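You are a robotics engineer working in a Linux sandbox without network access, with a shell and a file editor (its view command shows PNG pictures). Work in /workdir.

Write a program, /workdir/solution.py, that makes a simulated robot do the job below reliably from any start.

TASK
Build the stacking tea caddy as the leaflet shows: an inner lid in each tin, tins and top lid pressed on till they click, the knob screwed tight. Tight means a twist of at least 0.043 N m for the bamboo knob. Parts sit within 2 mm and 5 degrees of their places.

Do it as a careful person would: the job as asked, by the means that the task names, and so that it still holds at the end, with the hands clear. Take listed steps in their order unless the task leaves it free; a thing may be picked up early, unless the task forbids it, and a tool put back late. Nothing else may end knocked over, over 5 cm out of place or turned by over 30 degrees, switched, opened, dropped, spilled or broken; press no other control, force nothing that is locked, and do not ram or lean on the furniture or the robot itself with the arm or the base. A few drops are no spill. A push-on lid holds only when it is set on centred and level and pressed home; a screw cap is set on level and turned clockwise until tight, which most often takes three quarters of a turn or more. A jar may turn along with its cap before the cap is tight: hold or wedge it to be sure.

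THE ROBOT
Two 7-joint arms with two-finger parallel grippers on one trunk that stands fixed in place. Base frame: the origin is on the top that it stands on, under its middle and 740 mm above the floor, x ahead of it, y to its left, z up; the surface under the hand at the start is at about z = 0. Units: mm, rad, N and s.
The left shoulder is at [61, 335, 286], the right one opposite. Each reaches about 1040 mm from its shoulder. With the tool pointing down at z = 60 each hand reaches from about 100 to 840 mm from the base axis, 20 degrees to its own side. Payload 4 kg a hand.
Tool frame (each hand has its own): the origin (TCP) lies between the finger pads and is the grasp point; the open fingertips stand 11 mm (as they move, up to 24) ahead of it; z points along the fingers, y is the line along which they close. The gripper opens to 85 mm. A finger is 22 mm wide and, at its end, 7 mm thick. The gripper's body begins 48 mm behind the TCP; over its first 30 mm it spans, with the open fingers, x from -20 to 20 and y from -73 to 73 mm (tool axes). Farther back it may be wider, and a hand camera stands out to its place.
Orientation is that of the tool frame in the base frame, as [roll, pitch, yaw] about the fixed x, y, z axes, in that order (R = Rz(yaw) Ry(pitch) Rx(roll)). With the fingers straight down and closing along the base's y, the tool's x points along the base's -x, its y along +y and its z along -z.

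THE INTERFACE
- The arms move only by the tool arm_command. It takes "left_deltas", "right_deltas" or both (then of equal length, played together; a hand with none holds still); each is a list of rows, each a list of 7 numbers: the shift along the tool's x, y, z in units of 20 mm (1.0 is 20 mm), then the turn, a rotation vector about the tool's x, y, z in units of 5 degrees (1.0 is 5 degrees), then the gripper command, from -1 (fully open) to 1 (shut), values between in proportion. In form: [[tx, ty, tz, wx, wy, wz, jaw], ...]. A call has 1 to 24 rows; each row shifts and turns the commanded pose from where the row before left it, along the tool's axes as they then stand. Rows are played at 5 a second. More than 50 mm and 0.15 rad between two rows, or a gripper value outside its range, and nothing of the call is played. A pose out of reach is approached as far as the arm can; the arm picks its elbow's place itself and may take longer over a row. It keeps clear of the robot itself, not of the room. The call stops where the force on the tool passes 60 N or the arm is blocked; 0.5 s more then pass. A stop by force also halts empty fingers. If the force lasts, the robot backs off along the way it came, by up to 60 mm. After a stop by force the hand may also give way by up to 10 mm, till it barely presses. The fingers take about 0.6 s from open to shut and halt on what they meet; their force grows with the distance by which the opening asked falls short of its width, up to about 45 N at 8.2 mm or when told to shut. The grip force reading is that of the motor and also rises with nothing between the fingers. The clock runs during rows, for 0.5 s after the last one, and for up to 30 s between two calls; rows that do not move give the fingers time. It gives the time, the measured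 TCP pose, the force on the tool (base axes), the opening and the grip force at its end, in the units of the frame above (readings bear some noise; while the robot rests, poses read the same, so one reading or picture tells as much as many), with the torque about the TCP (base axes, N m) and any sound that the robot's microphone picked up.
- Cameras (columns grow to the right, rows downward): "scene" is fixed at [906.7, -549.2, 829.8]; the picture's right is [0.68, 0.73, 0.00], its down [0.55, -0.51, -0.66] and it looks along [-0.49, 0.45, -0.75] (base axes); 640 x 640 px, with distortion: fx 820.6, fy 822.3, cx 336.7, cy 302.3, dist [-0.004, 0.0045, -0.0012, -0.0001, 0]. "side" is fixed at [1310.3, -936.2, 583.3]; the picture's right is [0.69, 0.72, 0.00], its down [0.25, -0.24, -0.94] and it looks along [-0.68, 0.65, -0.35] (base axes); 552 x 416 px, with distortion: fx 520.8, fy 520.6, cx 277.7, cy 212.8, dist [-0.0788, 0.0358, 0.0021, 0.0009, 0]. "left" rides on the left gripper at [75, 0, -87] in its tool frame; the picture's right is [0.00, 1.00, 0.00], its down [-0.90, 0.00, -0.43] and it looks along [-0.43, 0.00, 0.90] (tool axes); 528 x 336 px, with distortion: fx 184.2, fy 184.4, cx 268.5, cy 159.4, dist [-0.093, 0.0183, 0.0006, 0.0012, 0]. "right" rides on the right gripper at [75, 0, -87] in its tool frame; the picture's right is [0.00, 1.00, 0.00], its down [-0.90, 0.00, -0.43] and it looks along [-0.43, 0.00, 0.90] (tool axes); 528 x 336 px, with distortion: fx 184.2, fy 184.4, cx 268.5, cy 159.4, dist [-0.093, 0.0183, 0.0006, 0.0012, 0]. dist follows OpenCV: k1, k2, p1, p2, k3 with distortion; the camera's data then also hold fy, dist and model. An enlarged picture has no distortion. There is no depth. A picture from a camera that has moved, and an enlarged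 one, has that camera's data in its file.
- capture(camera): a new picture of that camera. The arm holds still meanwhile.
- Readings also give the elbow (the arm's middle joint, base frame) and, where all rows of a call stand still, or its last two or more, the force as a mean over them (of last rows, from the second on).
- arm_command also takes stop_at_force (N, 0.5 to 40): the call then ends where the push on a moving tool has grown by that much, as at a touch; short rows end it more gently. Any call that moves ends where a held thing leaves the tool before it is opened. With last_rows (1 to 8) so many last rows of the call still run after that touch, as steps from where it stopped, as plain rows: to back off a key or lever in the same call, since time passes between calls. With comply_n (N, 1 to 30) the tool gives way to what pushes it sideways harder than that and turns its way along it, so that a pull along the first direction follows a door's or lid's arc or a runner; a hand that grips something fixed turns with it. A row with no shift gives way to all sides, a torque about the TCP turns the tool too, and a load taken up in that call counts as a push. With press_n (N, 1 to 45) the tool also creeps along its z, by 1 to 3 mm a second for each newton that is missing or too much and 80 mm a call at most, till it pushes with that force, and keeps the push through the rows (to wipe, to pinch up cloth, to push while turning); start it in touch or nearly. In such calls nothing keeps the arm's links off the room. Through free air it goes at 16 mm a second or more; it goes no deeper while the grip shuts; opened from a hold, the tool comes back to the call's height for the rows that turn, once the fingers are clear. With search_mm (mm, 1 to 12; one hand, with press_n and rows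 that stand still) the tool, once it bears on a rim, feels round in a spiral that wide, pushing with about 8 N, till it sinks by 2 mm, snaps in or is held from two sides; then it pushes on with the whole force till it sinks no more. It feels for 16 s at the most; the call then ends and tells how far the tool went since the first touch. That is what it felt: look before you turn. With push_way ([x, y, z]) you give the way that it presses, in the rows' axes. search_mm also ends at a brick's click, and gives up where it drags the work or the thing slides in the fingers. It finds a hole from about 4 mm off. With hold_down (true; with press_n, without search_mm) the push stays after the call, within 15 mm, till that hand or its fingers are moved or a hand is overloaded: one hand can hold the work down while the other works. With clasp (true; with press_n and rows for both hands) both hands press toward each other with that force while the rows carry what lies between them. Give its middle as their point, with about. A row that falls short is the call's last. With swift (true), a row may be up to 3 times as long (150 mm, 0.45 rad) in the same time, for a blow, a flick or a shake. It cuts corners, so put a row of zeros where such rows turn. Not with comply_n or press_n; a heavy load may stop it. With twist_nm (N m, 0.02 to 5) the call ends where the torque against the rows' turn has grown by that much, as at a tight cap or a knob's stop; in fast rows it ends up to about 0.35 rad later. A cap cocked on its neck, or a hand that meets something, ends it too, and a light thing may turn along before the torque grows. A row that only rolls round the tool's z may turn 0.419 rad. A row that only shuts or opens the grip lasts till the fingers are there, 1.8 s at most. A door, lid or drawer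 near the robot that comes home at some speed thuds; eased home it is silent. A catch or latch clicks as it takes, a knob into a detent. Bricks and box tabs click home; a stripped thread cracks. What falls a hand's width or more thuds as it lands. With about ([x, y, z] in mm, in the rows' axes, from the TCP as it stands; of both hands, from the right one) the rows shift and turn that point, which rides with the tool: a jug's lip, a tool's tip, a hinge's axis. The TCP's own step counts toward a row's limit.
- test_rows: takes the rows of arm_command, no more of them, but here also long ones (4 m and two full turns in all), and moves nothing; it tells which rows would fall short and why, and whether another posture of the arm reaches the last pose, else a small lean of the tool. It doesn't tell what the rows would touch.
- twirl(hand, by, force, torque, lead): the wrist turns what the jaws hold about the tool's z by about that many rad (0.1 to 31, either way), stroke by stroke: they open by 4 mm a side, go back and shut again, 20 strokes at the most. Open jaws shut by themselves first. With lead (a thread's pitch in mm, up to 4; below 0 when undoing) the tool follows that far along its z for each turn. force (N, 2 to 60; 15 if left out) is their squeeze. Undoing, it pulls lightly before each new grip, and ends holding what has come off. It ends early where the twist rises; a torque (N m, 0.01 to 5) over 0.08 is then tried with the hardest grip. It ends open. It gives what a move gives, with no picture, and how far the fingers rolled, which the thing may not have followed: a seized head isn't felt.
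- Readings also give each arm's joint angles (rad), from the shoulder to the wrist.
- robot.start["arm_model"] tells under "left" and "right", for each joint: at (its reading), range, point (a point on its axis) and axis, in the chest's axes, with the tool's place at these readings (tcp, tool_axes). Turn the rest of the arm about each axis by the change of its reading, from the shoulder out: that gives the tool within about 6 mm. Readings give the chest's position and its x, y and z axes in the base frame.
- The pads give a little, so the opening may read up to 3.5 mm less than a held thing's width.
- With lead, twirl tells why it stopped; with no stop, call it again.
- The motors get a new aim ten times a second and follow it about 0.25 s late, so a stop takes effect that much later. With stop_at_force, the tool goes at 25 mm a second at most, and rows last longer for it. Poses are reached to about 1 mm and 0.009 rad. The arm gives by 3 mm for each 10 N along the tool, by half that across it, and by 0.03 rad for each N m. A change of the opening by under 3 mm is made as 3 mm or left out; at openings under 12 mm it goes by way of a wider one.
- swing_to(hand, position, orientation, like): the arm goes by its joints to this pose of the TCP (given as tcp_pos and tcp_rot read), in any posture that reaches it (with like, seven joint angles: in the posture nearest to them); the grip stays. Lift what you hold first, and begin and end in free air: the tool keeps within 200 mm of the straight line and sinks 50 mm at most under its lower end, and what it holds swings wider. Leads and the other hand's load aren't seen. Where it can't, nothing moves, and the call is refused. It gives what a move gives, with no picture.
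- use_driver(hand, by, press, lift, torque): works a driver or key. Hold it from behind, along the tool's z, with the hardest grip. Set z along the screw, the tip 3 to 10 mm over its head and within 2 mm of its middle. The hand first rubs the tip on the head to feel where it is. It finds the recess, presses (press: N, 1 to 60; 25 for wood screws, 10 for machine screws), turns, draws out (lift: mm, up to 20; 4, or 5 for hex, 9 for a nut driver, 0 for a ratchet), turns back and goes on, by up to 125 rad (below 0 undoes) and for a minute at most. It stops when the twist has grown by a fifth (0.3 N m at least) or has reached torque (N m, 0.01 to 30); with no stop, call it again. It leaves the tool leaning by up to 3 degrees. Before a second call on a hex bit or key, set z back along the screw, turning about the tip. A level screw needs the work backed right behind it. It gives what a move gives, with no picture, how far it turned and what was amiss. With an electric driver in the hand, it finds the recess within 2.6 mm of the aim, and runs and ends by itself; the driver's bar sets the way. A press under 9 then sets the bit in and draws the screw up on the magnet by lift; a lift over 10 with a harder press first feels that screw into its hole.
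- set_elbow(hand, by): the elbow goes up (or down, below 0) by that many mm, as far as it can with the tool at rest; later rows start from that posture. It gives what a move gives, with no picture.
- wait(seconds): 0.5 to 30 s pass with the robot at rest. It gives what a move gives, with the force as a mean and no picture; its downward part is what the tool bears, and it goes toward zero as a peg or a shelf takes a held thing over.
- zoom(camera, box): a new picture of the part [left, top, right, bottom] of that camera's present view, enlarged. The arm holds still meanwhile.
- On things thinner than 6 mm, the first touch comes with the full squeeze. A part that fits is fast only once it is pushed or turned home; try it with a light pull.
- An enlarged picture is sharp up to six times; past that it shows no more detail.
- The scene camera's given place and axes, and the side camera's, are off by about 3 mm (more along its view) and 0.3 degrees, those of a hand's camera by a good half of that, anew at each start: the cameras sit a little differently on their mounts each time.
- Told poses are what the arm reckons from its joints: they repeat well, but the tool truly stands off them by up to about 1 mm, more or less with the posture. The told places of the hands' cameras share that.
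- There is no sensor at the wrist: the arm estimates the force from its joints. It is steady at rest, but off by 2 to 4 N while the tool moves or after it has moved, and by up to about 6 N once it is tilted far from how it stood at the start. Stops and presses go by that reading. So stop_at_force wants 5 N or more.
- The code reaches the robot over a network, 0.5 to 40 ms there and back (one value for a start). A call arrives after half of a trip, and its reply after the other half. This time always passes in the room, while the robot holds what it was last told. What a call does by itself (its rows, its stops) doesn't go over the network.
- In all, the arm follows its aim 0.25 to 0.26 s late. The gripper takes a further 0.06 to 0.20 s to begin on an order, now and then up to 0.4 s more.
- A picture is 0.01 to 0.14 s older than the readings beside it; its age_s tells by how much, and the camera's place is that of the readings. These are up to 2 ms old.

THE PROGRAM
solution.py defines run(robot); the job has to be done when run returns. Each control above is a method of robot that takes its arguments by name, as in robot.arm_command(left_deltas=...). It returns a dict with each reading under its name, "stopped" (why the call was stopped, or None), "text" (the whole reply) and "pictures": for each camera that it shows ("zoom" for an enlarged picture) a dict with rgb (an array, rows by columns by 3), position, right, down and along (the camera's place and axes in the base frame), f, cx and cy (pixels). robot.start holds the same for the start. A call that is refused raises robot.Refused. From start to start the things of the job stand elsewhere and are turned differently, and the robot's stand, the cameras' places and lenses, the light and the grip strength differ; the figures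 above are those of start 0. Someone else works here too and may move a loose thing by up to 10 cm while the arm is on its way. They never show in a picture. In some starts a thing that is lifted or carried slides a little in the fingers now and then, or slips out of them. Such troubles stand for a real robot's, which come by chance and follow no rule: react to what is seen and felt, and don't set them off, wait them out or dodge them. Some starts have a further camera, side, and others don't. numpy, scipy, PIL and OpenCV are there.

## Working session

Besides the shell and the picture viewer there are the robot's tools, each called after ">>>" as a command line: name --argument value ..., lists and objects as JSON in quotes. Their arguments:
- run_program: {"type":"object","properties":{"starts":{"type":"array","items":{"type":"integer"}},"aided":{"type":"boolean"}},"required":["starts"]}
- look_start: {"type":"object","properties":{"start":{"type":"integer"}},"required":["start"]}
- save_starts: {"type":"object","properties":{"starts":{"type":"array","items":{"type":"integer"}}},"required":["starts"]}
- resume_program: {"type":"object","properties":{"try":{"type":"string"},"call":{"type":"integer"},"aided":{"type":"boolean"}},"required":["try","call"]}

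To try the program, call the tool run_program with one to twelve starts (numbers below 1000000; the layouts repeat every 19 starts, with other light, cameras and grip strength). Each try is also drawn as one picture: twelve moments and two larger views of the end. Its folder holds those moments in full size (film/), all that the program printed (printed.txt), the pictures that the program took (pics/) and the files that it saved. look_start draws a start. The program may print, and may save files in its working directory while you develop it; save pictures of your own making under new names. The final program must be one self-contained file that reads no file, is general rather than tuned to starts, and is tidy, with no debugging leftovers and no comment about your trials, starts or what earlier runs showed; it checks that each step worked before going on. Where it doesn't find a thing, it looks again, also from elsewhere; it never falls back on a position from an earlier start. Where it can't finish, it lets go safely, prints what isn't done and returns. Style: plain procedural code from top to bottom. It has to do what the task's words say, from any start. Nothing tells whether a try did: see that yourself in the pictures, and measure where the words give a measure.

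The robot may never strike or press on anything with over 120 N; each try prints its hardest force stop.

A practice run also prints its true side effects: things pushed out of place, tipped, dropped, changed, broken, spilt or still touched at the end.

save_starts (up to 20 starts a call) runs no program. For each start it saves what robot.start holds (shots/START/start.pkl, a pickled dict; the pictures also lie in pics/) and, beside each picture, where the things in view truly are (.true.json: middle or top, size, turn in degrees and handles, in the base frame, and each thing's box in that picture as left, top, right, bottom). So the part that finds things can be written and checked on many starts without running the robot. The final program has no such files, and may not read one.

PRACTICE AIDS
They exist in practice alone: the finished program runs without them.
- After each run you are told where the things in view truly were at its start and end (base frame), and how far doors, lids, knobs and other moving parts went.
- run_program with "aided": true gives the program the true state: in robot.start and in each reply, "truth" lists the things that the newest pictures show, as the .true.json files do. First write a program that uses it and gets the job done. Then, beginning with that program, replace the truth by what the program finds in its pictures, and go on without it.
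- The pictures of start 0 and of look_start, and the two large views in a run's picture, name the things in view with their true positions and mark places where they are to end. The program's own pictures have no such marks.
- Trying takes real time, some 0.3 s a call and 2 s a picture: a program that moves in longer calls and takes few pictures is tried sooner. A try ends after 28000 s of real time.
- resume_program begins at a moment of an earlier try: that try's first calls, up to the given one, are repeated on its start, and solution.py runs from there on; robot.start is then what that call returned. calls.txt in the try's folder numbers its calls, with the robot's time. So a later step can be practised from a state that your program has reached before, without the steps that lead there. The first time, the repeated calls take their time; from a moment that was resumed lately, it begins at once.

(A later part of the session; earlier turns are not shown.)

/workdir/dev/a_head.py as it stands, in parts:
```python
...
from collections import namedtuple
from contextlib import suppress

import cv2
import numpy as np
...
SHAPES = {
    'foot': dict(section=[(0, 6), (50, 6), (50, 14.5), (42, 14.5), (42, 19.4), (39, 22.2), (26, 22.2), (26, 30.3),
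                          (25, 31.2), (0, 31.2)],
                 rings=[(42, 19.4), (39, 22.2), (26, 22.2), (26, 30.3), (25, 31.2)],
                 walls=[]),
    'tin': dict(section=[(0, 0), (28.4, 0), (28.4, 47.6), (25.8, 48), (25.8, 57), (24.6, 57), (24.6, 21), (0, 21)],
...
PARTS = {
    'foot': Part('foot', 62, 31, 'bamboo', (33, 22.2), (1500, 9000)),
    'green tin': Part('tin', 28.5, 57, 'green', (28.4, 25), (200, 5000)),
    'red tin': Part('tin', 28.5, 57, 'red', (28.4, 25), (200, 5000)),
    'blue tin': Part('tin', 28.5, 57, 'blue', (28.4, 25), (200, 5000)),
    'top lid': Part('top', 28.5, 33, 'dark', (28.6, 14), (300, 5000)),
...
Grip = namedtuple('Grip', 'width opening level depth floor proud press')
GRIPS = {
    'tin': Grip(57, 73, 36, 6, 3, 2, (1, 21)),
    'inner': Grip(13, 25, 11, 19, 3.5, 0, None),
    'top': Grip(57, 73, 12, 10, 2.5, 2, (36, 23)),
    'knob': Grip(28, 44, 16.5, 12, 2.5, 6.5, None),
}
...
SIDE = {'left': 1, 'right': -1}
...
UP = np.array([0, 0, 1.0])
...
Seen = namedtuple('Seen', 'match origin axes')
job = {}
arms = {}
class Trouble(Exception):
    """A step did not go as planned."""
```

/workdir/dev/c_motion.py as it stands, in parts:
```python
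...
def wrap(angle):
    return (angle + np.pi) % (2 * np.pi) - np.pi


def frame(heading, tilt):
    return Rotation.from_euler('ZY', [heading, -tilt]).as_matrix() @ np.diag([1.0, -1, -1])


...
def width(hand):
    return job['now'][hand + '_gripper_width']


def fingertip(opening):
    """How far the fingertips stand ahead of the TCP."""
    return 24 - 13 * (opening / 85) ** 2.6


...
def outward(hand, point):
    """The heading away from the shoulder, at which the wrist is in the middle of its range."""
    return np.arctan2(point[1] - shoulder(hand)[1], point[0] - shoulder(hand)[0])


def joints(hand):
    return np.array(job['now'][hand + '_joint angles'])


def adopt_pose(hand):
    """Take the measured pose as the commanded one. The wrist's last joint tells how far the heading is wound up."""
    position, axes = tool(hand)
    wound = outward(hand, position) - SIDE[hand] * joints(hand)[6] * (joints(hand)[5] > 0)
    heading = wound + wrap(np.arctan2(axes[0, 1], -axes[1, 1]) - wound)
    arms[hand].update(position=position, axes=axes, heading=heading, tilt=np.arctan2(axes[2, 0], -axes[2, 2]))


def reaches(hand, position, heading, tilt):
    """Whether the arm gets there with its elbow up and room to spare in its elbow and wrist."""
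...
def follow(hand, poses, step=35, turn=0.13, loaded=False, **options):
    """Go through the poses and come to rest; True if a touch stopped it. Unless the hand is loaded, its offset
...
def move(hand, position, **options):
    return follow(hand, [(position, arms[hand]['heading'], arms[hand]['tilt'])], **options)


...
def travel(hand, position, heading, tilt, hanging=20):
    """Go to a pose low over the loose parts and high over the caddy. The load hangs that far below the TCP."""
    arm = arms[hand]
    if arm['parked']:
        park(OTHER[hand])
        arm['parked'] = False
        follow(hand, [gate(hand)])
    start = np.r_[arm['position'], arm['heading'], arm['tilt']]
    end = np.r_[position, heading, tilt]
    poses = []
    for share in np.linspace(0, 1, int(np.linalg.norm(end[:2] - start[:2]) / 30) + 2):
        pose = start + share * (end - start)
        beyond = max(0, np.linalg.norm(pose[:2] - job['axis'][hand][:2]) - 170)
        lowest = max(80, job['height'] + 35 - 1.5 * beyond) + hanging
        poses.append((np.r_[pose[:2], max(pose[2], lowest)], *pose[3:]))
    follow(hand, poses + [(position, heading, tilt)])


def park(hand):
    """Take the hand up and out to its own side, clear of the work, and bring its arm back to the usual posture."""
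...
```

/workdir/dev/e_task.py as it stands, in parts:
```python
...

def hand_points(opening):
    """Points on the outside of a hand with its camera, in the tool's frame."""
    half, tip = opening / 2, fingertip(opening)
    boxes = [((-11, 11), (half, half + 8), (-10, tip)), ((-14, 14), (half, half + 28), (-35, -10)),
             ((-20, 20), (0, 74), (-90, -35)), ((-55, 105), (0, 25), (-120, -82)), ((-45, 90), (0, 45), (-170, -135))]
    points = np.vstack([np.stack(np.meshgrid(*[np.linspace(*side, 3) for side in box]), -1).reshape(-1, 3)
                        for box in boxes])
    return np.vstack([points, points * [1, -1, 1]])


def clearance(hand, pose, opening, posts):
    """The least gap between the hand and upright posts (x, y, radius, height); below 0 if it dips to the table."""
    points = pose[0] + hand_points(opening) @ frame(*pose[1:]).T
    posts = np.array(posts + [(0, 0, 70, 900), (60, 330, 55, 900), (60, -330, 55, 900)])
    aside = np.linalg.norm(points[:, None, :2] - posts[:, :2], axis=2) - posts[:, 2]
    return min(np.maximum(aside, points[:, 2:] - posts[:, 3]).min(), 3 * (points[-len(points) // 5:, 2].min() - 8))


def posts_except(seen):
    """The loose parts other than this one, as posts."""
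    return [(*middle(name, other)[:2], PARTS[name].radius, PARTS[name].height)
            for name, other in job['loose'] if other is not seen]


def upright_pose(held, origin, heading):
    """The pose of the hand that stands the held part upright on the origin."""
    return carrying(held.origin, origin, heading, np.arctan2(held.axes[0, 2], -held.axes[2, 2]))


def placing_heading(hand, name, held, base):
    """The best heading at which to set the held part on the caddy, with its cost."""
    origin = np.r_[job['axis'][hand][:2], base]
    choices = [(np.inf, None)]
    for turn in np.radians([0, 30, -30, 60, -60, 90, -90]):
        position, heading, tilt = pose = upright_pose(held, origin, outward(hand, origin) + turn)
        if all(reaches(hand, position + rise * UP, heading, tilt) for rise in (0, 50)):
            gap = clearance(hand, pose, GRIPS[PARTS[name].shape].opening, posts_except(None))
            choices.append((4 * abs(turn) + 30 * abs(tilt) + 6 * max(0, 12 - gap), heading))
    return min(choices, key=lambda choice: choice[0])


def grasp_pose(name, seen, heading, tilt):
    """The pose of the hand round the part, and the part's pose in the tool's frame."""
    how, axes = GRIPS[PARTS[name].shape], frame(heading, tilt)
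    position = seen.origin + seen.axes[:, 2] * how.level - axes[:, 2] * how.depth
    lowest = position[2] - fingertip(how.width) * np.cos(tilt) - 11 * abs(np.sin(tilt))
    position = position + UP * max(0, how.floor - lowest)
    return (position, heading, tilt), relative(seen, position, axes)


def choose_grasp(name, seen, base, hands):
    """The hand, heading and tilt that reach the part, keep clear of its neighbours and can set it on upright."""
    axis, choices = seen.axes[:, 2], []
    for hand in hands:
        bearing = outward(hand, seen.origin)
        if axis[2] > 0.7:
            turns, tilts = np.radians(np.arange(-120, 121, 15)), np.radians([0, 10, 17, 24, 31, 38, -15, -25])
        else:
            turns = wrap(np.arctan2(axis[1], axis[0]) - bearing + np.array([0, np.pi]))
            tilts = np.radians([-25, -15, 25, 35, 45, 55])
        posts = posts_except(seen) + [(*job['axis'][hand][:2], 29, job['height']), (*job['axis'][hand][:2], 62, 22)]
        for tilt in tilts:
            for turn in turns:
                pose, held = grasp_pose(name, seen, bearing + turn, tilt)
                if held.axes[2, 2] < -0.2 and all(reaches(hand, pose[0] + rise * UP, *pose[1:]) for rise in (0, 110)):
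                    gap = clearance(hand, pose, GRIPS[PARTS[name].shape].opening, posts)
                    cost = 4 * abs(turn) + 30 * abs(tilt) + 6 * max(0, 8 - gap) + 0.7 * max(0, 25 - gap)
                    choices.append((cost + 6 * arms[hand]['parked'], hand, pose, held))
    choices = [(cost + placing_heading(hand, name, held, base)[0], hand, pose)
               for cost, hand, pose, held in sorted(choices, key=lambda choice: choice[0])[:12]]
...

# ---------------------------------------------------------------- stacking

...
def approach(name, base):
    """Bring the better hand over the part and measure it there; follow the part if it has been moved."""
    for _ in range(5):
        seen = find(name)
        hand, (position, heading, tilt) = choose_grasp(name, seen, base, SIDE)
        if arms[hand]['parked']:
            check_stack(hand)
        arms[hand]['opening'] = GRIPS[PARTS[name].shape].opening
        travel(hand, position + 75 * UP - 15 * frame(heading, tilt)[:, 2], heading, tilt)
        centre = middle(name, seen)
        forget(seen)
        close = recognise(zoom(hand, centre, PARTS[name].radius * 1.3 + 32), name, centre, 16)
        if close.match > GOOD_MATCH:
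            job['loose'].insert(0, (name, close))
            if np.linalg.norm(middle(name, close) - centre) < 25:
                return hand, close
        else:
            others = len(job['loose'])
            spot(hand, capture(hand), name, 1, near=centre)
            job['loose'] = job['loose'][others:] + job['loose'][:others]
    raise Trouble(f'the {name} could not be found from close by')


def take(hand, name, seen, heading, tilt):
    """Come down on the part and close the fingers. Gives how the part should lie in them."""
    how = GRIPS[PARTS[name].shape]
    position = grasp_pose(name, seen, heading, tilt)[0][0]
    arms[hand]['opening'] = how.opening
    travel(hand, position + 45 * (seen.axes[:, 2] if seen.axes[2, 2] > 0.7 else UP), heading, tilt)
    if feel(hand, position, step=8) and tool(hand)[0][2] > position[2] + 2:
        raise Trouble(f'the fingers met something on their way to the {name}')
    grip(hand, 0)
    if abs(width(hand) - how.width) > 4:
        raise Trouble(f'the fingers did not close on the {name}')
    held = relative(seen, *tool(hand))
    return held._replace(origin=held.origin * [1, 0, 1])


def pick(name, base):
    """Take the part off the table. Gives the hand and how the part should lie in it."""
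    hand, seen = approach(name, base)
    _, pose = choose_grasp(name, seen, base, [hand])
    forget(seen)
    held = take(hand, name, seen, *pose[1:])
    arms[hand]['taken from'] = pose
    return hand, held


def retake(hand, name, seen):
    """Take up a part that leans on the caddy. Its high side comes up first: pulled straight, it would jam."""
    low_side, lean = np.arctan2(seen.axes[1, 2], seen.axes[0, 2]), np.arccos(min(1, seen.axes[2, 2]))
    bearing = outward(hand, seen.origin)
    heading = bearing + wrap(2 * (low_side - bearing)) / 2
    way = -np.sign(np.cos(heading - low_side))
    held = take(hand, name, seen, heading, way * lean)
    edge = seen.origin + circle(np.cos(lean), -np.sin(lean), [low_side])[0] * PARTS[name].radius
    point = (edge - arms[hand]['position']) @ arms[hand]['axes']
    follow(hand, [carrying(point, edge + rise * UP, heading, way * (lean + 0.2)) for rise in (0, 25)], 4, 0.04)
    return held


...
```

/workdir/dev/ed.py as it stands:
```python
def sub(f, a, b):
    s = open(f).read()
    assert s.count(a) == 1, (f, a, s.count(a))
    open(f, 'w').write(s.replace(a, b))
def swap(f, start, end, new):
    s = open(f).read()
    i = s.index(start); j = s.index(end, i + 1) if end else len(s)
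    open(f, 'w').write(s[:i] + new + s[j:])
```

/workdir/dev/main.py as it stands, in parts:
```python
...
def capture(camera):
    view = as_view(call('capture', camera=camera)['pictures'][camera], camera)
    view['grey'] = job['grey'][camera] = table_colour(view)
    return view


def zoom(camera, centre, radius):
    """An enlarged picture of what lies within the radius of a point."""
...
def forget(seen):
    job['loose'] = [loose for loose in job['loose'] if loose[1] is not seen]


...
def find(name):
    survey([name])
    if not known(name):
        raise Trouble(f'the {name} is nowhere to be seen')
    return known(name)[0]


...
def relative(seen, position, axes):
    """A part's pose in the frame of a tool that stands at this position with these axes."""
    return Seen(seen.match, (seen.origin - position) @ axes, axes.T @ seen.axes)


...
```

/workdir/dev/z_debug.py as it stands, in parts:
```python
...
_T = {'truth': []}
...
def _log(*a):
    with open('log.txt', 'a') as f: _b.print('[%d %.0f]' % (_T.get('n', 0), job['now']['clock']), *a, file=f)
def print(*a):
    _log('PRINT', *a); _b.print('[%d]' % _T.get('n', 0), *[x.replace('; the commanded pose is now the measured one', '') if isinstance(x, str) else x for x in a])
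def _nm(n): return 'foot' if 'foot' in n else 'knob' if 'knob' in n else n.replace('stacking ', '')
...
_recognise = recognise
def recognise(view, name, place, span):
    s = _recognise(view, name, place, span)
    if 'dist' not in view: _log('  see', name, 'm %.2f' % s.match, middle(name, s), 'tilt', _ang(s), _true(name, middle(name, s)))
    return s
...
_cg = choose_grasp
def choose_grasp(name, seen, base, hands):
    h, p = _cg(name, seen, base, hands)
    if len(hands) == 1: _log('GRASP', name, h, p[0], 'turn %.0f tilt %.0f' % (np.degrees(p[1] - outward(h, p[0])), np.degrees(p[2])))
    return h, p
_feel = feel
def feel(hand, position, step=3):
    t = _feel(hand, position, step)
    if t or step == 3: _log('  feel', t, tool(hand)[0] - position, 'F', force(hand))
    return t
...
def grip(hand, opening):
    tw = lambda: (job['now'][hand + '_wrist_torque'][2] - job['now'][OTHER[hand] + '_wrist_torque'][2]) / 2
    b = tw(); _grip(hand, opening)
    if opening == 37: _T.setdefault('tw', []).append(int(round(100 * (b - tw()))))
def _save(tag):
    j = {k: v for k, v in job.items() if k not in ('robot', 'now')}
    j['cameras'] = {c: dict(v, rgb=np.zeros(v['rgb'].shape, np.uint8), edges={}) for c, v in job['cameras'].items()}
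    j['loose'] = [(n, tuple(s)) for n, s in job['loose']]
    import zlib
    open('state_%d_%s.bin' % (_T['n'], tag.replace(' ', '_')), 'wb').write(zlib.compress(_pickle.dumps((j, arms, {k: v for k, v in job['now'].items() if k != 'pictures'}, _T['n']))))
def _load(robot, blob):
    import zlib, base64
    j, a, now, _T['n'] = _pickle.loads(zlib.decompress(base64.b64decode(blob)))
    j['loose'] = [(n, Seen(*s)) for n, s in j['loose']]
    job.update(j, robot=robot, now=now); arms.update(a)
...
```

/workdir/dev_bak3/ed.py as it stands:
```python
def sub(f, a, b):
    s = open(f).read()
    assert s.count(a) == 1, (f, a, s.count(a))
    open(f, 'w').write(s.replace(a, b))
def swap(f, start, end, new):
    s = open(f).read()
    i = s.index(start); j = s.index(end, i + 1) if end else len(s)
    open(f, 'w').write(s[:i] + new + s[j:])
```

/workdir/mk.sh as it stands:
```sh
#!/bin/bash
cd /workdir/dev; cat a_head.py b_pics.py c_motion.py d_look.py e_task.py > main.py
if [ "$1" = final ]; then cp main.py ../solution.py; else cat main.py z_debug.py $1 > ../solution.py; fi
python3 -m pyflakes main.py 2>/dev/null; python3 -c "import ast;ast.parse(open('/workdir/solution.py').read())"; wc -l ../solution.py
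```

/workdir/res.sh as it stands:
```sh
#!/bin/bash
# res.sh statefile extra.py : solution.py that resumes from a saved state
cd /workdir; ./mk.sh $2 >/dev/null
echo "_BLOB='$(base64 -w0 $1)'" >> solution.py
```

View /workdir/runs/053_start18/film.png

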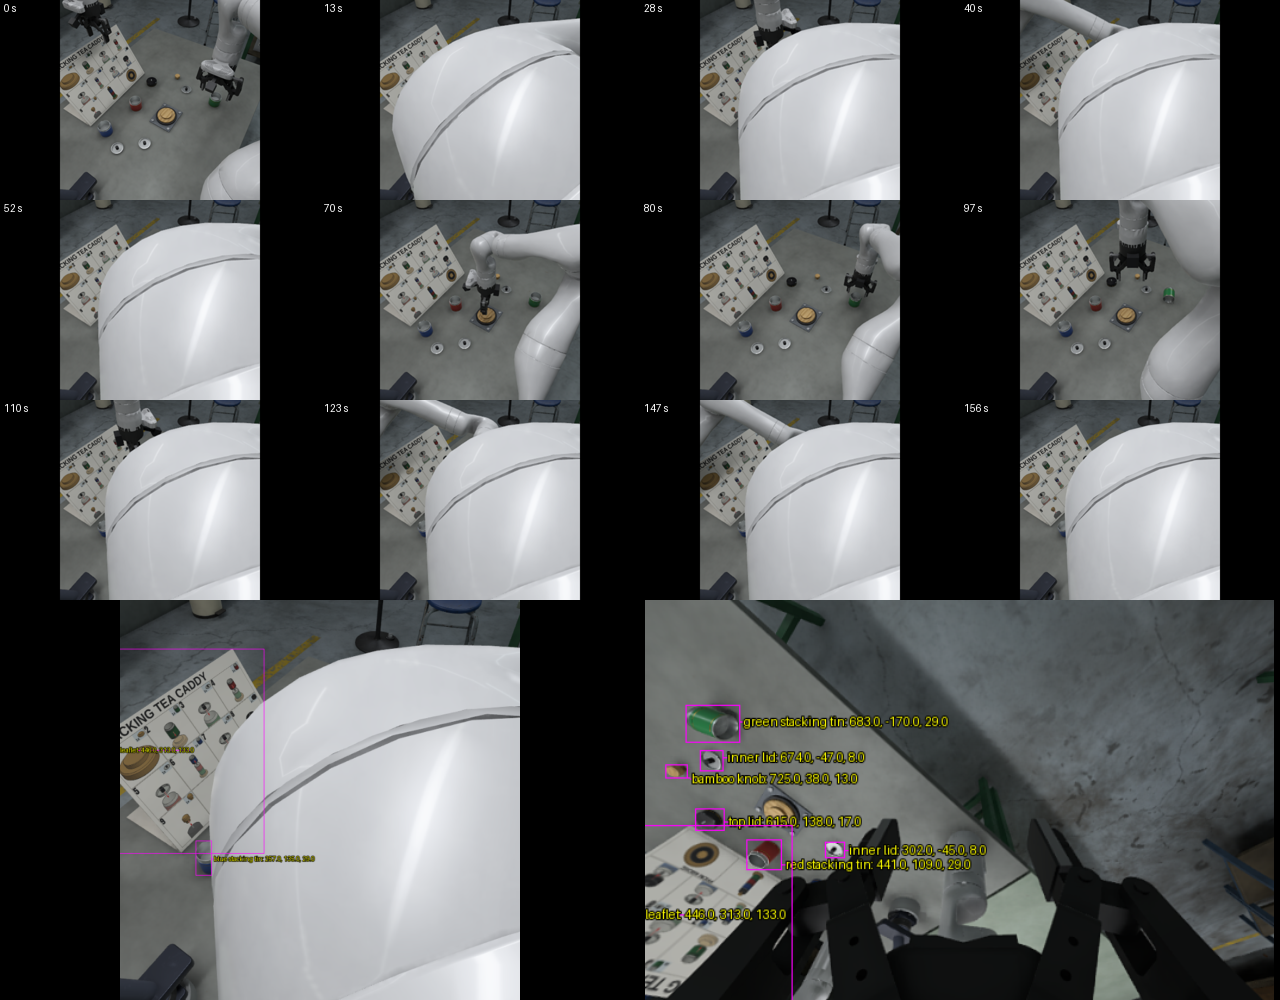

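```bash
cd /workdir && cp -r dev dev_bak4 && cd dev && python3 - <<'EOF'
from ed import *
swap('e_task.py', "def hand_points(", "def posts_except(", '''def hand_points(opening):
    """Points on the outside of a hand, in the tool's frame: those of its fingers, and those of its body, camera
    and wrist."""
    half, tip = opening / 2, fingertip(opening)
    boxes = [((-11, 11), (half, half + 8), (-10, tip)), ((-14, 14), (half, half + 28), (-35, -10)),
             ((-20, 20), (0, 74), (-90, -35)), ((-55, 105), (0, 25), (-120, -82)), ((-45, 90), (0, 45), (-170, -135)),
             ((-45, 45), (0, 45), (-250, -190)), ((-55, 55), (0, 55), (-350, -280))]
    points = [np.stack(np.meshgrid(*[np.linspace(*side, 3) for side in box]), -1).reshape(-1, 3) for box in boxes]
    return [np.vstack([*group, np.vstack(group) * [1, -1, 1]]) for group in (points[:2], points[2:])]


def pose_cost(hand, pose, opening, posts):
    """How awkward a pose is: a turned or tilted wrist, a wrist low beside the work where other things may stand,
    and small gaps to the table, the robot and upright posts (x, y, radius, height)."""
    position, heading, tilt = pose
    fingers, body = (position + points @ frame(heading, tilt).T for points in hand_points(opening))
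    points = np.vstack([fingers, body])
    posts = np.array(posts + [(0, 0, 70, 900), (60, 330, 55, 900), (60, -330, 55, 900)])
    aside = np.linalg.norm(points[:, None, :2] - posts[:, :2], axis=2) - posts[:, 2]
    gap = min(np.maximum(aside, points[:, 2:] - posts[:, 3]).min(), 3 * (body[:, 2].min() - 3))
    wrist = position - 309 * frame(heading, tilt)[:, 2]
    astray = max(0, min(abs(wrist[1]) - 130, wrist[0] - 200, 290 - wrist[2]))
    return (4 * abs(heading - outward(hand, position)) + 30 * abs(tilt) + 0.4 * astray
            + 6 * max(0, 8 - gap) + 0.7 * max(0, 25 - gap))


''')
swap('e_task.py', "def placing_heading(", "# ---------------------------------------------------------------- stacking", '''def placing_heading(hand, name, held, base):
    """The best heading at which to set the held part on the caddy, with its cost."""
    origin = np.r_[job['axis'][hand][:2], base]
    choices = [(np.inf, None)]
    for turn in np.radians([0, 30, -30, 60, -60, 90, -90]):
        position, heading, tilt = pose = upright_pose(held, origin, outward(hand, origin) + turn)
        if all(reaches(hand, position + rise * UP, heading, tilt) for rise in (0, 60)):
            choices.append((pose_cost(hand, pose, GRIPS[PARTS[name].shape].opening, posts_except(None)), heading))
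    return min(choices, key=lambda choice: choice[0])


def grip_for(name, seen):
    """An upturned inner lid is taken by its rim."""
    return GRIPS['rim' if name == 'inner lid' and seen.axes[2, 2] < 0 else PARTS[name].shape]


def grasp_pose(name, seen, heading, tilt):
    """The pose of the hand round the part, and the part's pose in the tool's frame."""
    how, axes = grip_for(name, seen), frame(heading, tilt)
    position = seen.origin + seen.axes[:, 2] * how.level - axes[:, 2] * how.depth
    lowest = position[2] - fingertip(how.width) * np.cos(tilt) - 11 * abs(np.sin(tilt))
    position = position + UP * max(0, how.floor - lowest)
    return (position, heading, tilt), relative(seen, position, axes)


def obstacles(hand, seen):
    """Everything on the table but the part seen, as posts."""
    return posts_except(seen) + [(*job['axis'][hand][:2], 29, job['height']), (*job['axis'][hand][:2], 62, 22)]


def grasps(name, seen, hands):
    """The grasps within reach as (cost, hand, pose, held), the cheapest first. The fingers close across the axis."""
    axis, choices = seen.axes[:, 2], []
    for hand in hands:
        bearing = outward(hand, seen.origin)
        turns = np.radians(np.arange(-120, 121, 15))
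        if abs(axis[2]) < 0.97:
            turns = wrap(np.arctan2(axis[1], axis[0]) - bearing + np.array([0, np.pi]))
        for tilt in np.radians([0, 10, 17, 24, 31, 38, -15, -25] + [45, 55] * bool(axis[2] < 0.97)):
            for turn in turns:
                pose, held = grasp_pose(name, seen, bearing + turn, tilt)
                if all(reaches(hand, pose[0] + rise * UP, *pose[1:]) for rise in (0, 110)):
                    cost = pose_cost(hand, pose, grip_for(name, seen).opening, obstacles(hand, seen))
                    choices.append((cost + 6 * arms[hand]['parked'], hand, pose, held))
    return sorted(choices, key=lambda choice: choice[0])


def free_spot(hand, seen, tilt):
    """The best pose at that tilt in which to put the part down with room around it, and its cost."""
    posts, choices = obstacles(hand, seen), [(np.inf, None)]
    for x, y in product(range(200, 701, 50), range(-150, 151, 50)):
        room = min(np.hypot(x - post[0], y - post[1]) - post[2] for post in posts)
        for turn in np.radians([0, 40, -40, 80, -80] if room > 50 else []):
            pose = np.array([x, y, 32.0]), outward(hand, (x, y)) + turn, tilt
            if all(reaches(hand, pose[0] + rise * UP, *pose[1:]) for rise in (0, 110)):
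                choices.append((pose_cost(hand, pose, 73, posts) + 0.3 * max(0, 110 - room), pose))
    return min(choices, key=lambda choice: choice[0])


def choose_grasp(name, seen, base, hands):
    """The hand, its pose round the part, and None if it can then set the part on the caddy. If no grasp allows
    that, the last is the pose in which to put the part down again, as near to upright as the hand can turn it."""
    options = grasps(name, seen, hands)
    direct = [option for option in options if option[3].axes[2, 2] < -0.2 and seen.axes[2, 2] > -0.5][:12]
    choices = [(cost + placing_heading(hand, name, held, base)[0], hand, pose, None)
               for cost, hand, pose, held in direct]
    if seen.axes[2, 2] < 0.7 and all(choice[0] > 90 for choice in choices):
        for hand, tilt in product(hands, np.radians([-30, -15, 0, 30, 45, 55, 62])):
            spot_cost, rest = free_spot(hand, seen, tilt)
            choices += [(cost + spot_cost + 100 * np.arccos(frame(0, tilt)[2] @ held.axes[:, 2]), hand, pose, rest)
                        for cost, side, pose, held in options if side == hand]
    cost, *choice = min(choices, key=lambda choice: choice[0], default=[np.inf])
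    if cost > (200 if seen.axes[2, 2] > 0.7 else 400):
        raise Trouble(f'no hand can get at the {name}')
    return choice


''')
sub('e_task.py', "hand, (position, heading, tilt) = choose_grasp(name, seen, base, SIDE)", "hand, (position, heading, tilt), _ = choose_grasp(name, seen, base, SIDE)")
sub('e_task.py', "arms[hand]['opening'] = GRIPS[PARTS[name].shape].opening\n        travel(hand, position + 75", "arms[hand]['opening'] = grip_for(name, seen).opening\n        travel(hand, position + 75")
sub('e_task.py', '''    """Come down on the part and close the fingers. Gives how the part should lie in them."""
    how = GRIPS[PARTS[name].shape]''', '''    """Come down on the part and close the fingers. Gives how the part should lie in them."""
    how = grip_for(name, seen)''')
swap('e_task.py', "def pick(", "def retake(", '''def put_down(hand, name, held, position, heading, tilt):
    """Lower the held part until it touches the table, let it settle out of the fingers, and note where it is."""
    axes = frame(heading, tilt)
    origin = position + axes @ held.origin
    position = position + UP * (resting_height(PARTS[name].shape, axes @ held.axes) - origin[2])
    travel(hand, position + 30 * UP, heading, tilt, hanging=50)
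    feel(hand, position - 2 * UP)
    grip(hand, min(85, width(hand) + 22))
    arms[hand]['taken from'] = None
    move(hand, arms[hand]['position'] + 70 * UP)
    job['loose'].insert(0, (name, Seen(0, origin * [1, 1, 0], np.eye(3))))


def pick(name, base):
    """Take the part off the table, first turning it over if need be. Gives the hand and how the part lies in it."""
    for _ in range(4):
        hand, seen = approach(name, base)
        _, pose, rest = choose_grasp(name, seen, base, [hand])
        forget(seen)
        held = take(hand, name, seen, *pose[1:])
        arms[hand]['taken from'] = pose
        if not rest:
            return hand, held
        put_down(hand, name, held, *rest)
    raise Trouble(f'the {name} does not come upright')


''')
sub('a_head.py', "from contextlib import suppress\n", "from contextlib import suppress\nfrom itertools import product\n")
sub('a_head.py', "    'top': Grip(", "    'rim': Grip(51, 67, 4, 13, 2.5, 0, None),\n    'top': Grip(")
sub('b_pics.py', "def recognise(", '''def resting_height(shape, axes):
    """How high a part's origin is when it rests on the table with these axes."""
    return max(r * np.hypot(*axes[:2, 2]) - z * axes[2, 2] for r, z in SHAPES[shape]['section'])


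def recognise(''')
sub('z_debug.py', """    h, p = _cg(name, seen, base, hands)
    if len(hands) == 1: _log('GRASP', name, h, p[0], 'turn %.0f tilt %.0f' % (np.degrees(p[1] - outward(h, p[0])), np.degrees(p[2])))
    return h, p""", """    h, p, r = _cg(name, seen, base, hands)
    f = lambda p: '%s turn %.0f tilt %.0f' % (p[0], np.degrees(p[1] - outward(h, p[0])), np.degrees(p[2])) if p else ''
    if len(hands) == 1: _log('GRASP', name, h, f(p), 'REST ' + f(r) if r else '')
    return h, p, r""")
EOF
cat > x9.py <<'EOF'
def topple(name, hand, t1, t2, drop):
    seen = find(name)
    hand, seen = approach(name, 22)
    forget(seen)
    b = outward(hand, seen.origin)
    if seen.axes[2, 2] < 0.7:
        a = seen.axes[:, 2]; b = b + wrap(np.arctan2(a[1], a[0]) + np.pi * (t2 > t1) - b)
    held = take(hand, name, seen, b, np.radians(t1))
    p = arms[hand]['position']
    return hand, held
def run(robot):
    _load(robot, _BLOB)
    job['now'] = robot.start
    for name, t1, t2, z, xy in PLAN:
        hand, held = topple(name, None, t1, t2, z)
        b = outward(hand, xy)
        travel(hand, np.r_[xy, 150], b, 0)
        follow(hand, [(np.r_[xy, 150], b, np.radians(t2))])
        feel(hand, np.r_[xy, z])
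        grip(hand, 85)
        move(hand, arms[hand]['position'] + 100 * UP)
        follow(hand, [(arms[hand]['position'], b, 0)])
        v = capture(hand)
        print(name, [(t['name'], t['centre'], t['tilt']) for t in _T['truth'] if t['tilt'] > 1 and t['name'] != 'leaflet'])
    for h in SIDE: park(h)
    capture('scene')
    _save('toppled')
    for t in [t for t in _T['truth'] if t['tilt'] > 1 and t['name'] != 'leaflet']:
        zoom('scene', np.array(t['centre']), 55)
PLAN = [('inner lid', -25, 100, 75, (640, -120)), ('top lid', -25, 100, 75, (560, -200)), ('knob', -25, 100, 70, (700, -20))]
EOF
cd ..; ./res.sh runs/045_start16/state_36_green_tin22.bin x9.py; sed -i "s/^PLAN = .*/PLAN = [('inner lid', -25, 100, 75, (690, 10)), ('top lid', -25, 100, 75, (560, -90)), ('knob', -25, 100, 70, (700, 200))]/" dev/x9.py; ./res.sh runs/045_start16/state_36_green_tin22.bin x9.py; grep -E "see (inner|top|knob)" runs/045_start16/log.txt | head -5
```

```text
[10 16]   see top lid m 0.54 [291.  -62.8  16.5] tilt 0.0 err [-6.  -8.8 -0.5] tilt 0
[11 16]   see knob m 0.61 [241.9  31.3  12.5] tilt 0.0 err [-6.1 -8.7 -0.5] tilt 0
[12 16]   see inner lid m 0.64 [615.4 -35.9   8.2] tilt 0.0 err [-3.6 -6.9  0.2] tilt 0
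[13 16]   see inner lid m 0.68 [402.8 202.8   8.2] tilt 0.0 err [-4.2 -7.2  0.2] tilt 0
[14 16]   see inner lid m 0.55 [407.7 -87.1   8.2] tilt 0.0 err [-5.3 -8.1  0.2] tilt 0
```

```bash
cd /workdir && cat > dev/x9.py <<'EOF'
def topple(name, target):
    hand, seen = approach(name, 22)
    best = None
    for cost, h, pose, held in grasps(name, seen, [hand]):
        for t2 in np.radians([45, 55, 65, 75, 85]):
            lean = np.degrees(np.arccos(frame(0, t2)[2] @ held.axes[:, 2]))
            c = cost + 5 * abs(lean - target)
            if best is None or c < best[0]: best = (c, pose, t2, lean)
    _, pose, t2, lean = best
    rest = free_spot(hand, seen, min(t2, 1.08))[1]
    forget(seen)
    held = take(hand, name, seen, *pose[1:])
    xy, b = rest[0][:2], rest[1]
    z = 40 if t2 < 1.2 else 65
    travel(hand, np.r_[xy, 150], b, t2)
    feel(hand, np.r_[xy, z])
    grip(hand, 85)
    move(hand, arms[hand]['position'] + 100 * UP)
    follow(hand, [(arms[hand]['position'], b, 0)])
    v = capture(hand)
    odd = [(t['name'], t['centre'], t['tilt']) for t in _T['truth'] if t['tilt'] > 1 and t['name'] != 'leaflet']
    print(name, 'lean', int(lean), xy, odd)
    t = min((t for t in _T['truth'] if _nm(t['name']) == name), key=lambda t: np.linalg.norm(t['centre'][:2] - xy))
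    job['loose'].append((name, Seen(0, np.array(t['centre']) * [1, 1, 0], np.eye(3))))
def run(robot):
    _load(robot, _BLOB)
    job['now'] = robot.start
    for name, target in PLAN:
        topple(name, target)
    for h in SIDE: park(h)
    capture('scene')
    odd = [t for t in _T['truth'] if t['tilt'] > 1 and t['name'] != 'leaflet']
    _save('toppled')
    for t in odd:
        zoom('scene', np.array(t['centre']), 55)
    for t in odd:
        c = np.array(t['centre']); h = 'right'
        travel(h, np.r_[c[:2], 125], outward(h, c), 0)
        zoom(h, c, 65)
    park(h)
PLAN = [('inner lid', 150), ('top lid', 150), ('knob', 90), ('knob', 180), ('green tin', 90), ('green tin', 180)]
EOF
./res.sh runs/045_start16/state_36_green_tin22.bin x9.py
```

```text
(no output)
```

>>> resume_program --try "runs/045_start16" --call 36 --aided true

```text
start 16: the program crashed; ended at 239 s after 67 calls; force stops 0; side effects: none; picture: runs/054_start16/film.png
truly, at the start (base frame, mm): inner lid middle [413.0, -79.0, 8.0], turned 68.0 degrees; inner lid middle [619.0, -29.0, 8.0], turned 63.0 degrees; inner lid middle [407.0, 210.0, 8.0], turned -35.0 degrees; green stacking tin middle [196.0, 213.0, 29.0], turned -156.0 degrees; red stacking tin middle [591.0, 162.0, 29.0], turned 31.0 degrees; blue stacking tin middle [773.0, 109.0, 29.0], turned 25.0 degrees; top lid middle [297.0, -54.0, 17.0], turned -14.0 degrees; bamboo knob middle [248.0, 40.0, 13.0], turned -86.0 degrees; leaflet middle [511.0, -240.0, 133.0], turned 176.0 degrees; bamboo caddy foot middle [430.0, 50.0, 19.0], turned -180.0 degrees
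truly, at the end (base frame, mm): 
[48] inner lid lean 110 [650.   0.] [('inner lid', [695.0, 201.0, 8.0], 180)]
[72] top lid lean 110 [ 600. -150.] [('inner lid', [695.0, 201.0, 8.0], 180), ('top lid', [587.0, -123.0, 16.0], 158)]
[84] knob lean 90 [650.   0.] [('inner lid', [695.0, 201.0, 8.0], 180), ('top lid', [587.0, -123.0, 16.0], 158), ('bamboo knob', [741.0, -40.0, 14.0], 90)]
[102] knob lean 165 [650.   0.] []
Traceback (most recent call last):
  File "solution.py", line 1247, in run
    topple(name, target)
    ~~~~~~^^^^^^^^^^^^^^
  File "solution.py", line 1241, in topple
    t = min((t for t in _T['truth'] if _nm(t['name']) == name), key=lambda t: np.linalg.norm(t['centre'][:2] - xy))
ValueError: min() iterable argument is empty
```

```bash
cd /workdir; cat runs/054_start16/log.txt | cut -c1-200; ls runs/054_start16/pics | tail -8
```

```text
[38 74]   see inner lid m 0.60 [619.7 -29.5   8.2] tilt 0.0 err [ 0.7 -0.5  0.2] tilt 0
[44 95]   feel False [0.8 1.4 1.5] F [-1.9  1.7 -1.1]
[48 102] capture right
[48 102]   ODD [('inner lid', 8, 180)]
[48 102] PRINT inner lid lean 110 [650.   0.] [('inner lid', [695.0, 201.0, 8.0], 180)]
[50 106]   see top lid m 0.00 [297.3 -54.9  16.5] tilt 0.0 err [ 0.3 -0.9 -0.5] tilt 0
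[51 106] capture right
[53 114]   swing right [0.579, 0.405, 1.925, 1.611, 2.758, -1.672, -2.571]
[53 114]   swing right [0.579, 0.405, 1.925, 1.611, 2.758, -1.672, -2.571]
[55 128] capture scene
[56 128]   see top lid m 0.54 [291.  -62.8  16.5] tilt 0.0 err [-6.  -8.8 -0.5] tilt 0
[59 136]   stack left foot m 0.47 [430.3  50.1  -0.2] tilt 1.1 err [ 0.2  0.2 -3.7] tilt 0 J [-0.6  0.5  0.8]
[61 138]   see top lid m 0.55 [297.8 -53.4  16.5] tilt 0.0 err [ 0.8  0.6 -0.5] tilt 0
[68 158]   feel False [ 0.8 -1.2  0. ] F [-3.3 -0.5 -4. ]
[72 165] capture left
[72 165]   ODD [('inner lid', 8, 180), ('top lid', 16, 158)]
[72 165] PRINT top lid lean 110 [ 600. -150.] [('inner lid', [695.0, 201.0, 8.0], 180), ('top lid', [587.0, -123.0, 16.0], 158)]
[74 170]   see knob m 0.43 [248.6  39.4  12.5] tilt 0.0 err [ 0.6 -0.6 -0.5] tilt 0
[80 188]   feel False [ 0.1 -1.4  0.8] F [-2.4 -3.6 -5. ]
[84 194] capture left
[84 194]   ODD [('inner lid', 8, 180), ('top lid', 16, 158), ('bamboo knob', 14, 90)]
[84 194] PRINT knob lean 90 [650.   0.] [('inner lid', [695.0, 201.0, 8.0], 180), ('top lid', [587.0, -123.0, 16.0], 158), ('bamboo knob', [741.0, -40.0, 14.0], 90)]
[86 201]   swing left [-0.234, -0.003, 0.545, 1.604, -0.003, 1.543, 0.016]
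[90 210]   stack right foot m 0.49 [430.   49.   -1.3] tilt 0.8 err [-0.1 -1.1 -4.8] tilt 0 J [-0.6  0.5  1. ]
[92 214]   see knob m 0.45 [741.5 -41.   14. ] tilt 90.0 err [ 0.5 -1.   0. ] tilt 90
[98 233]   feel False [-1.2  0.3  1.1] F [ 1.2  2.9 -0.4]
[102 239] capture right
[102 239]   ODD []
[102 239] PRINT knob lean 165 [650.   0.] []
110_left.json
110_left.png
117_zoom.json
117_zoom.png
120_zoom.json
120_zoom.png
132_right.json
132_right.png
```

View /workdir/runs/054_start16/film.png

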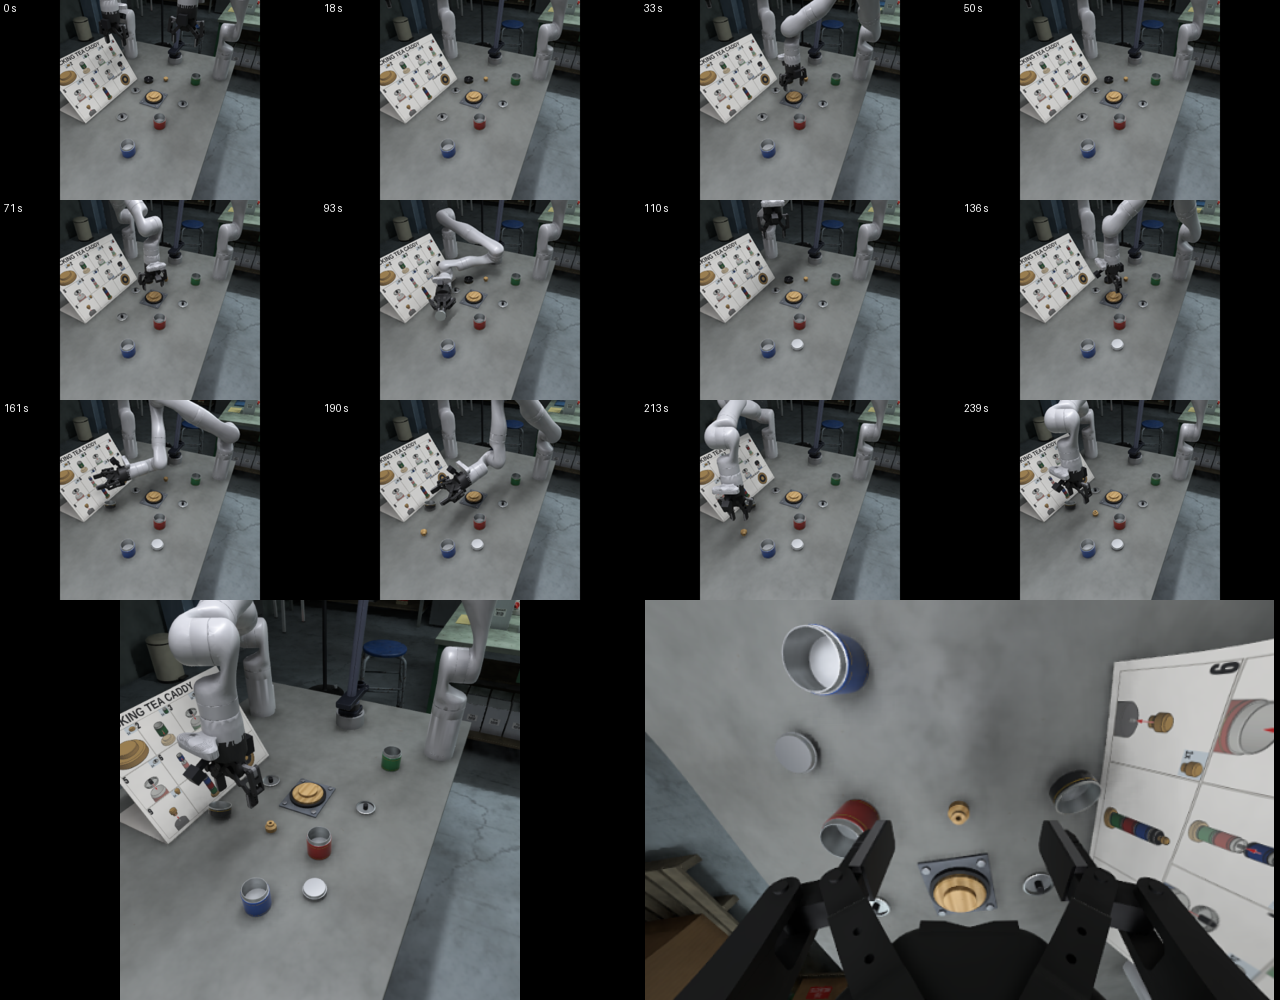

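```bash
cd /workdir && cd dev && python3 - <<'EOF'
from ed import *
sub('e_task.py', "range(-150, 151, 50)", "range(-100, 101, 40)")
sub('x9.py', """    t = min((t for t in _T['truth'] if _nm(t['name']) == name), key=lambda t: np.linalg.norm(t['centre'][:2] - xy))
    job['loose'].append((name, Seen(0, np.array(t['centre']) * [1, 1, 0], np.eye(3))))
""", """    L = [t for t in _T['truth'] if _nm(t['name']) == name and t['tilt'] > 1]
    c = np.array(L[0]['centre'][:2]) if L else xy
    job['loose'].append((name, Seen(0, np.r_[c, 0], np.eye(3))))
    SP[name] = np.r_[c, 15]
    if abs(joints(hand)[4]) > 1: park(hand)
SP = {}
""")
sub('x9.py', """    odd = [t for t in _T['truth'] if t['tilt'] > 1 and t['name'] != 'leaflet']
    _save""", """    odd = [{'centre': c} for c in SP.values()]
    print(SP)
    _save""")
EOF
cd ..; ./res.sh runs/045_start16/state_36_green_tin22.bin x9.py
```

```text
(no output)
```

>>> resume_program --try "runs/045_start16" --call 36 --aided true

```text
start 16: the program crashed; ended at 249 s after 72 calls; force stops 0; side effects: caddy green is still touched; picture: runs/055_start16/film.png
truly, at the start (base frame, mm): inner lid middle [413.0, -79.0, 8.0], turned 68.0 degrees; inner lid middle [619.0, -29.0, 8.0], turned 63.0 degrees; inner lid middle [407.0, 210.0, 8.0], turned -35.0 degrees; green stacking tin middle [196.0, 213.0, 29.0], turned -156.0 degrees; red stacking tin middle [591.0, 162.0, 29.0], turned 31.0 degrees; blue stacking tin middle [773.0, 109.0, 29.0], turned 25.0 degrees; top lid middle [297.0, -54.0, 17.0], turned -14.0 degrees; bamboo knob middle [248.0, 40.0, 13.0], turned -86.0 degrees; leaflet middle [511.0, -240.0, 133.0], turned 176.0 degrees; bamboo caddy foot middle [430.0, 50.0, 19.0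], turned -180.0 degrees
truly, at the end (base frame, mm): inner lid middle [413.0, -79.0, 8.0], turned 68.0 degrees; inner lid middle [653.0, 114.0, 8.0], turned 90.0 degrees; inner lid middle [407.0, 210.0, 8.0], turned -35.0 degrees; green stacking tin middle [221.0, 175.0, 89.0], turned 165.0 degrees; red stacking tin middle [591.0, 162.0, 29.0], turned 31.0 degrees; blue stacking tin middle [773.0, 109.0, 29.0], turned 25.0 degrees; top lid middle [573.0, -79.0, 16.0], turned 96.0 degrees; bamboo knob middle [180.0, -9.0, 13.0], turned -40.0 degrees; bamboo caddy foot middle [430.0, 50.0, 19.0], turned -180.0 degrees
[49] inner lid lean 110 [650.  20.] []
[67] top lid lean 110 [ 600. -100.] [('top lid', [573.0, -79.0, 16.0], 158)]
[80] knob lean 90 [ 200. -100.] [('top lid', [573.0, -79.0, 16.0], 158), ('bamboo knob', [115.0, -156.0, 14.0], 90)]
solution.py:1224: RuntimeWarning: invalid value encountered in arccos
  lean = np.degrees(np.arccos(frame(0, t2)[2] @ held.axes[:, 2]))
[92] knob lean 174 [ 200. -100.] [('top lid', [573.0, -79.0, 16.0], 158), ('bamboo knob', [180.0, -9.0, 13.0], 180)]
Traceback (most recent call last):
  File "solution.py", line 1251, in run
    topple(name, target)
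    ~~~~~~^^^^^^^^^^^^^^
  File "solution.py", line 1233, in topple
    travel(hand, np.r_[xy, 150], b, t2)
    ~~~~~~^^^^^^^^^^^^^^^^^^^^^^^^^^^^^
  File "solution.py", line 447, in travel
    follow(hand, poses + [(position, heading, tilt)])
    ~~~~~~^^^^^^^^^^^^^^^^^^^^^^^^^^^^^^^^^^^^^^^^^^^
  File "solution.py", line 390, in follow
    outcome = play(hand, rows + [grip_row(hand)] * (0 if options else 2), **options)
  File "solution.py", line 363, in play
    raise Trouble(reply['stopped'] or 'a pose was out of reach')
<run_path>.Trouble: a pose was out of reach
```

```bash
cd /workdir && cd dev && python3 - <<'EOF'
from ed import *
sub('c_motion.py', """        poses.append((np.r_[pose[:2], max(pose[2], lowest)], *pose[3:]))
""", """        point = np.r_[pose[:2], max(pose[2], lowest)]
        tilts = pose[4] + np.radians(sorted(range(-50, 51, 5), key=abs))
        poses.append((point, pose[3], next((way for way in tilts if reaches(hand, point, pose[3], way)), pose[4])))
""")
sub('x9.py', "np.arccos(frame(0, t2)[2] @ held.axes[:, 2])", "np.arccos(np.clip(frame(0, t2)[2] @ held.axes[:, 2], -1, 1))")
sub('x9.py', "('inner lid', 150), ", "('inner lid', 150), ('inner lid', 150), ")
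sub('x9.py', """    job['loose'].append((name, Seen(0, np.r_[c, 0], np.eye(3))))
    SP[name]""", """    if name != 'inner lid': job['loose'].append((name, Seen(0, np.r_[c, 0], np.eye(3))))
    SP[name + str(len(SP) if name == 'inner lid' else '')]""")
EOF
cd ..; ./res.sh runs/045_start16/state_36_green_tin22.bin x9.py
```

```text
(no output)
```

>>> resume_program --try "runs/045_start16" --call 36 --aided true

```text
start 16: the program crashed; ended at 399 s after 160 calls; force stops 0; side effects: none; picture: runs/056_start16/film.png
truly, at the start (base frame, mm): inner lid middle [413.0, -79.0, 8.0], turned 68.0 degrees; inner lid middle [619.0, -29.0, 8.0], turned 63.0 degrees; inner lid middle [407.0, 210.0, 8.0], turned -35.0 degrees; green stacking tin middle [196.0, 213.0, 29.0], turned -156.0 degrees; red stacking tin middle [591.0, 162.0, 29.0], turned 31.0 degrees; blue stacking tin middle [773.0, 109.0, 29.0], turned 25.0 degrees; top lid middle [297.0, -54.0, 17.0], turned -14.0 degrees; bamboo knob middle [248.0, 40.0, 13.0], turned -86.0 degrees; leaflet middle [511.0, -240.0, 133.0], turned 176.0 degrees; bamboo caddy foot middle [430.0, 50.0, 19.0], turned -180.0 degrees
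truly, at the end (base frame, mm): inner lid middle [413.0, -79.0, 8.0], turned 68.0 degrees; inner lid middle [758.0, -9.0, 8.0], turned -44.0 degrees; inner lid middle [653.0, -131.0, 8.0], turned 10.0 degrees; green stacking tin middle [196.0, 213.0, 29.0], turned -156.0 degrees; red stacking tin middle [591.0, 162.0, 29.0], turned 31.0 degrees; blue stacking tin middle [773.0, 109.0, 29.0], turned 25.0 degrees; top lid middle [602.0, -89.0, 16.0], turned 129.0 degrees; bamboo knob middle [118.0, -145.0, 13.0], turned 43.0 degrees; bamboo caddy foot middle [430.0, 50.0, 19.0], turned -180.0 degrees; leaflet middle [511.0, -245.0, 133.0], turned 176.0 degrees
[49] inner lid lean 110 [650.  20.] []
[68] inner lid lean 110 [ 600. -100.] []
[81] top lid lean 110 [ 600. -100.] [('top lid', [602.0, -89.0, 16.0], 158)]
[94] knob lean 90 [ 200. -100.] [('top lid', [602.0, -89.0, 16.0], 158), ('bamboo knob', [118.0, -145.0, 13.0], 180)]
Traceback (most recent call last):
  File "solution.py", line 1253, in run
    topple(name, target)
    ~~~~~~^^^^^^^^^^^^^^
  File "solution.py", line 1222, in topple
    hand, seen = approach(name, 22)
                 ~~~~~~~~^^^^^^^^^^
  File "solution.py", line 819, in approach
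    raise Trouble(f'the {name} could not be found from close by')
<run_path>.Trouble: the knob could not be found from close by
```

```bash
cd /workdir && python3 - <<'EOF'
s = open('dev/x9.py').read()
i = s.index('def run(robot)')
s = s[:i] + '''def run(robot):
    _load(robot, _BLOB)
    job['now'] = robot.start
    for h in SIDE: adopt_pose(h)
    arms['right']['parked'] = False; arms['left']['parked'] = True; arms['right']['opening'] = 85
    SP.update(inner=np.array([695, 201, 10.]), top=np.array([587, -123, 16.]), knob=np.array([640, 0, 12.]))
    job['loose'] = [l for l in job['loose'] if 'tin' in l[0] or l[0] == 'inner lid' and l[1].origin[0] < 500]
    job['loose'] += [('top lid', Seen(0, c * [1, 1, 0], np.eye(3))) for c in SP.values()]
    topple('red tin', 90)
    topple('red tin', 180)
    for h in SIDE: park(h)
    capture('scene')
    print(SP, [(t['name'], t['centre'], t['tilt']) for t in _T['truth']])
    _save('toppled')
    for c in SP.values():
        zoom('scene', c, 60)
    for c in SP.values():
        h = 'right' if c[1] < 50 else 'left'
        travel(h, np.r_[c[:2], 125], outward(h, c), 0.2)
        zoom(h, c, 65)
    park(h)
'''
open('dev/x10.py', 'w').write(s)
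EOF
./res.sh runs/045_start16/state_36_green_tin22.bin x10.py; tail -2 runs/054_start16/calls.txt
```

```text
101 239.4 s arm_command
102 239.4 s capture
```

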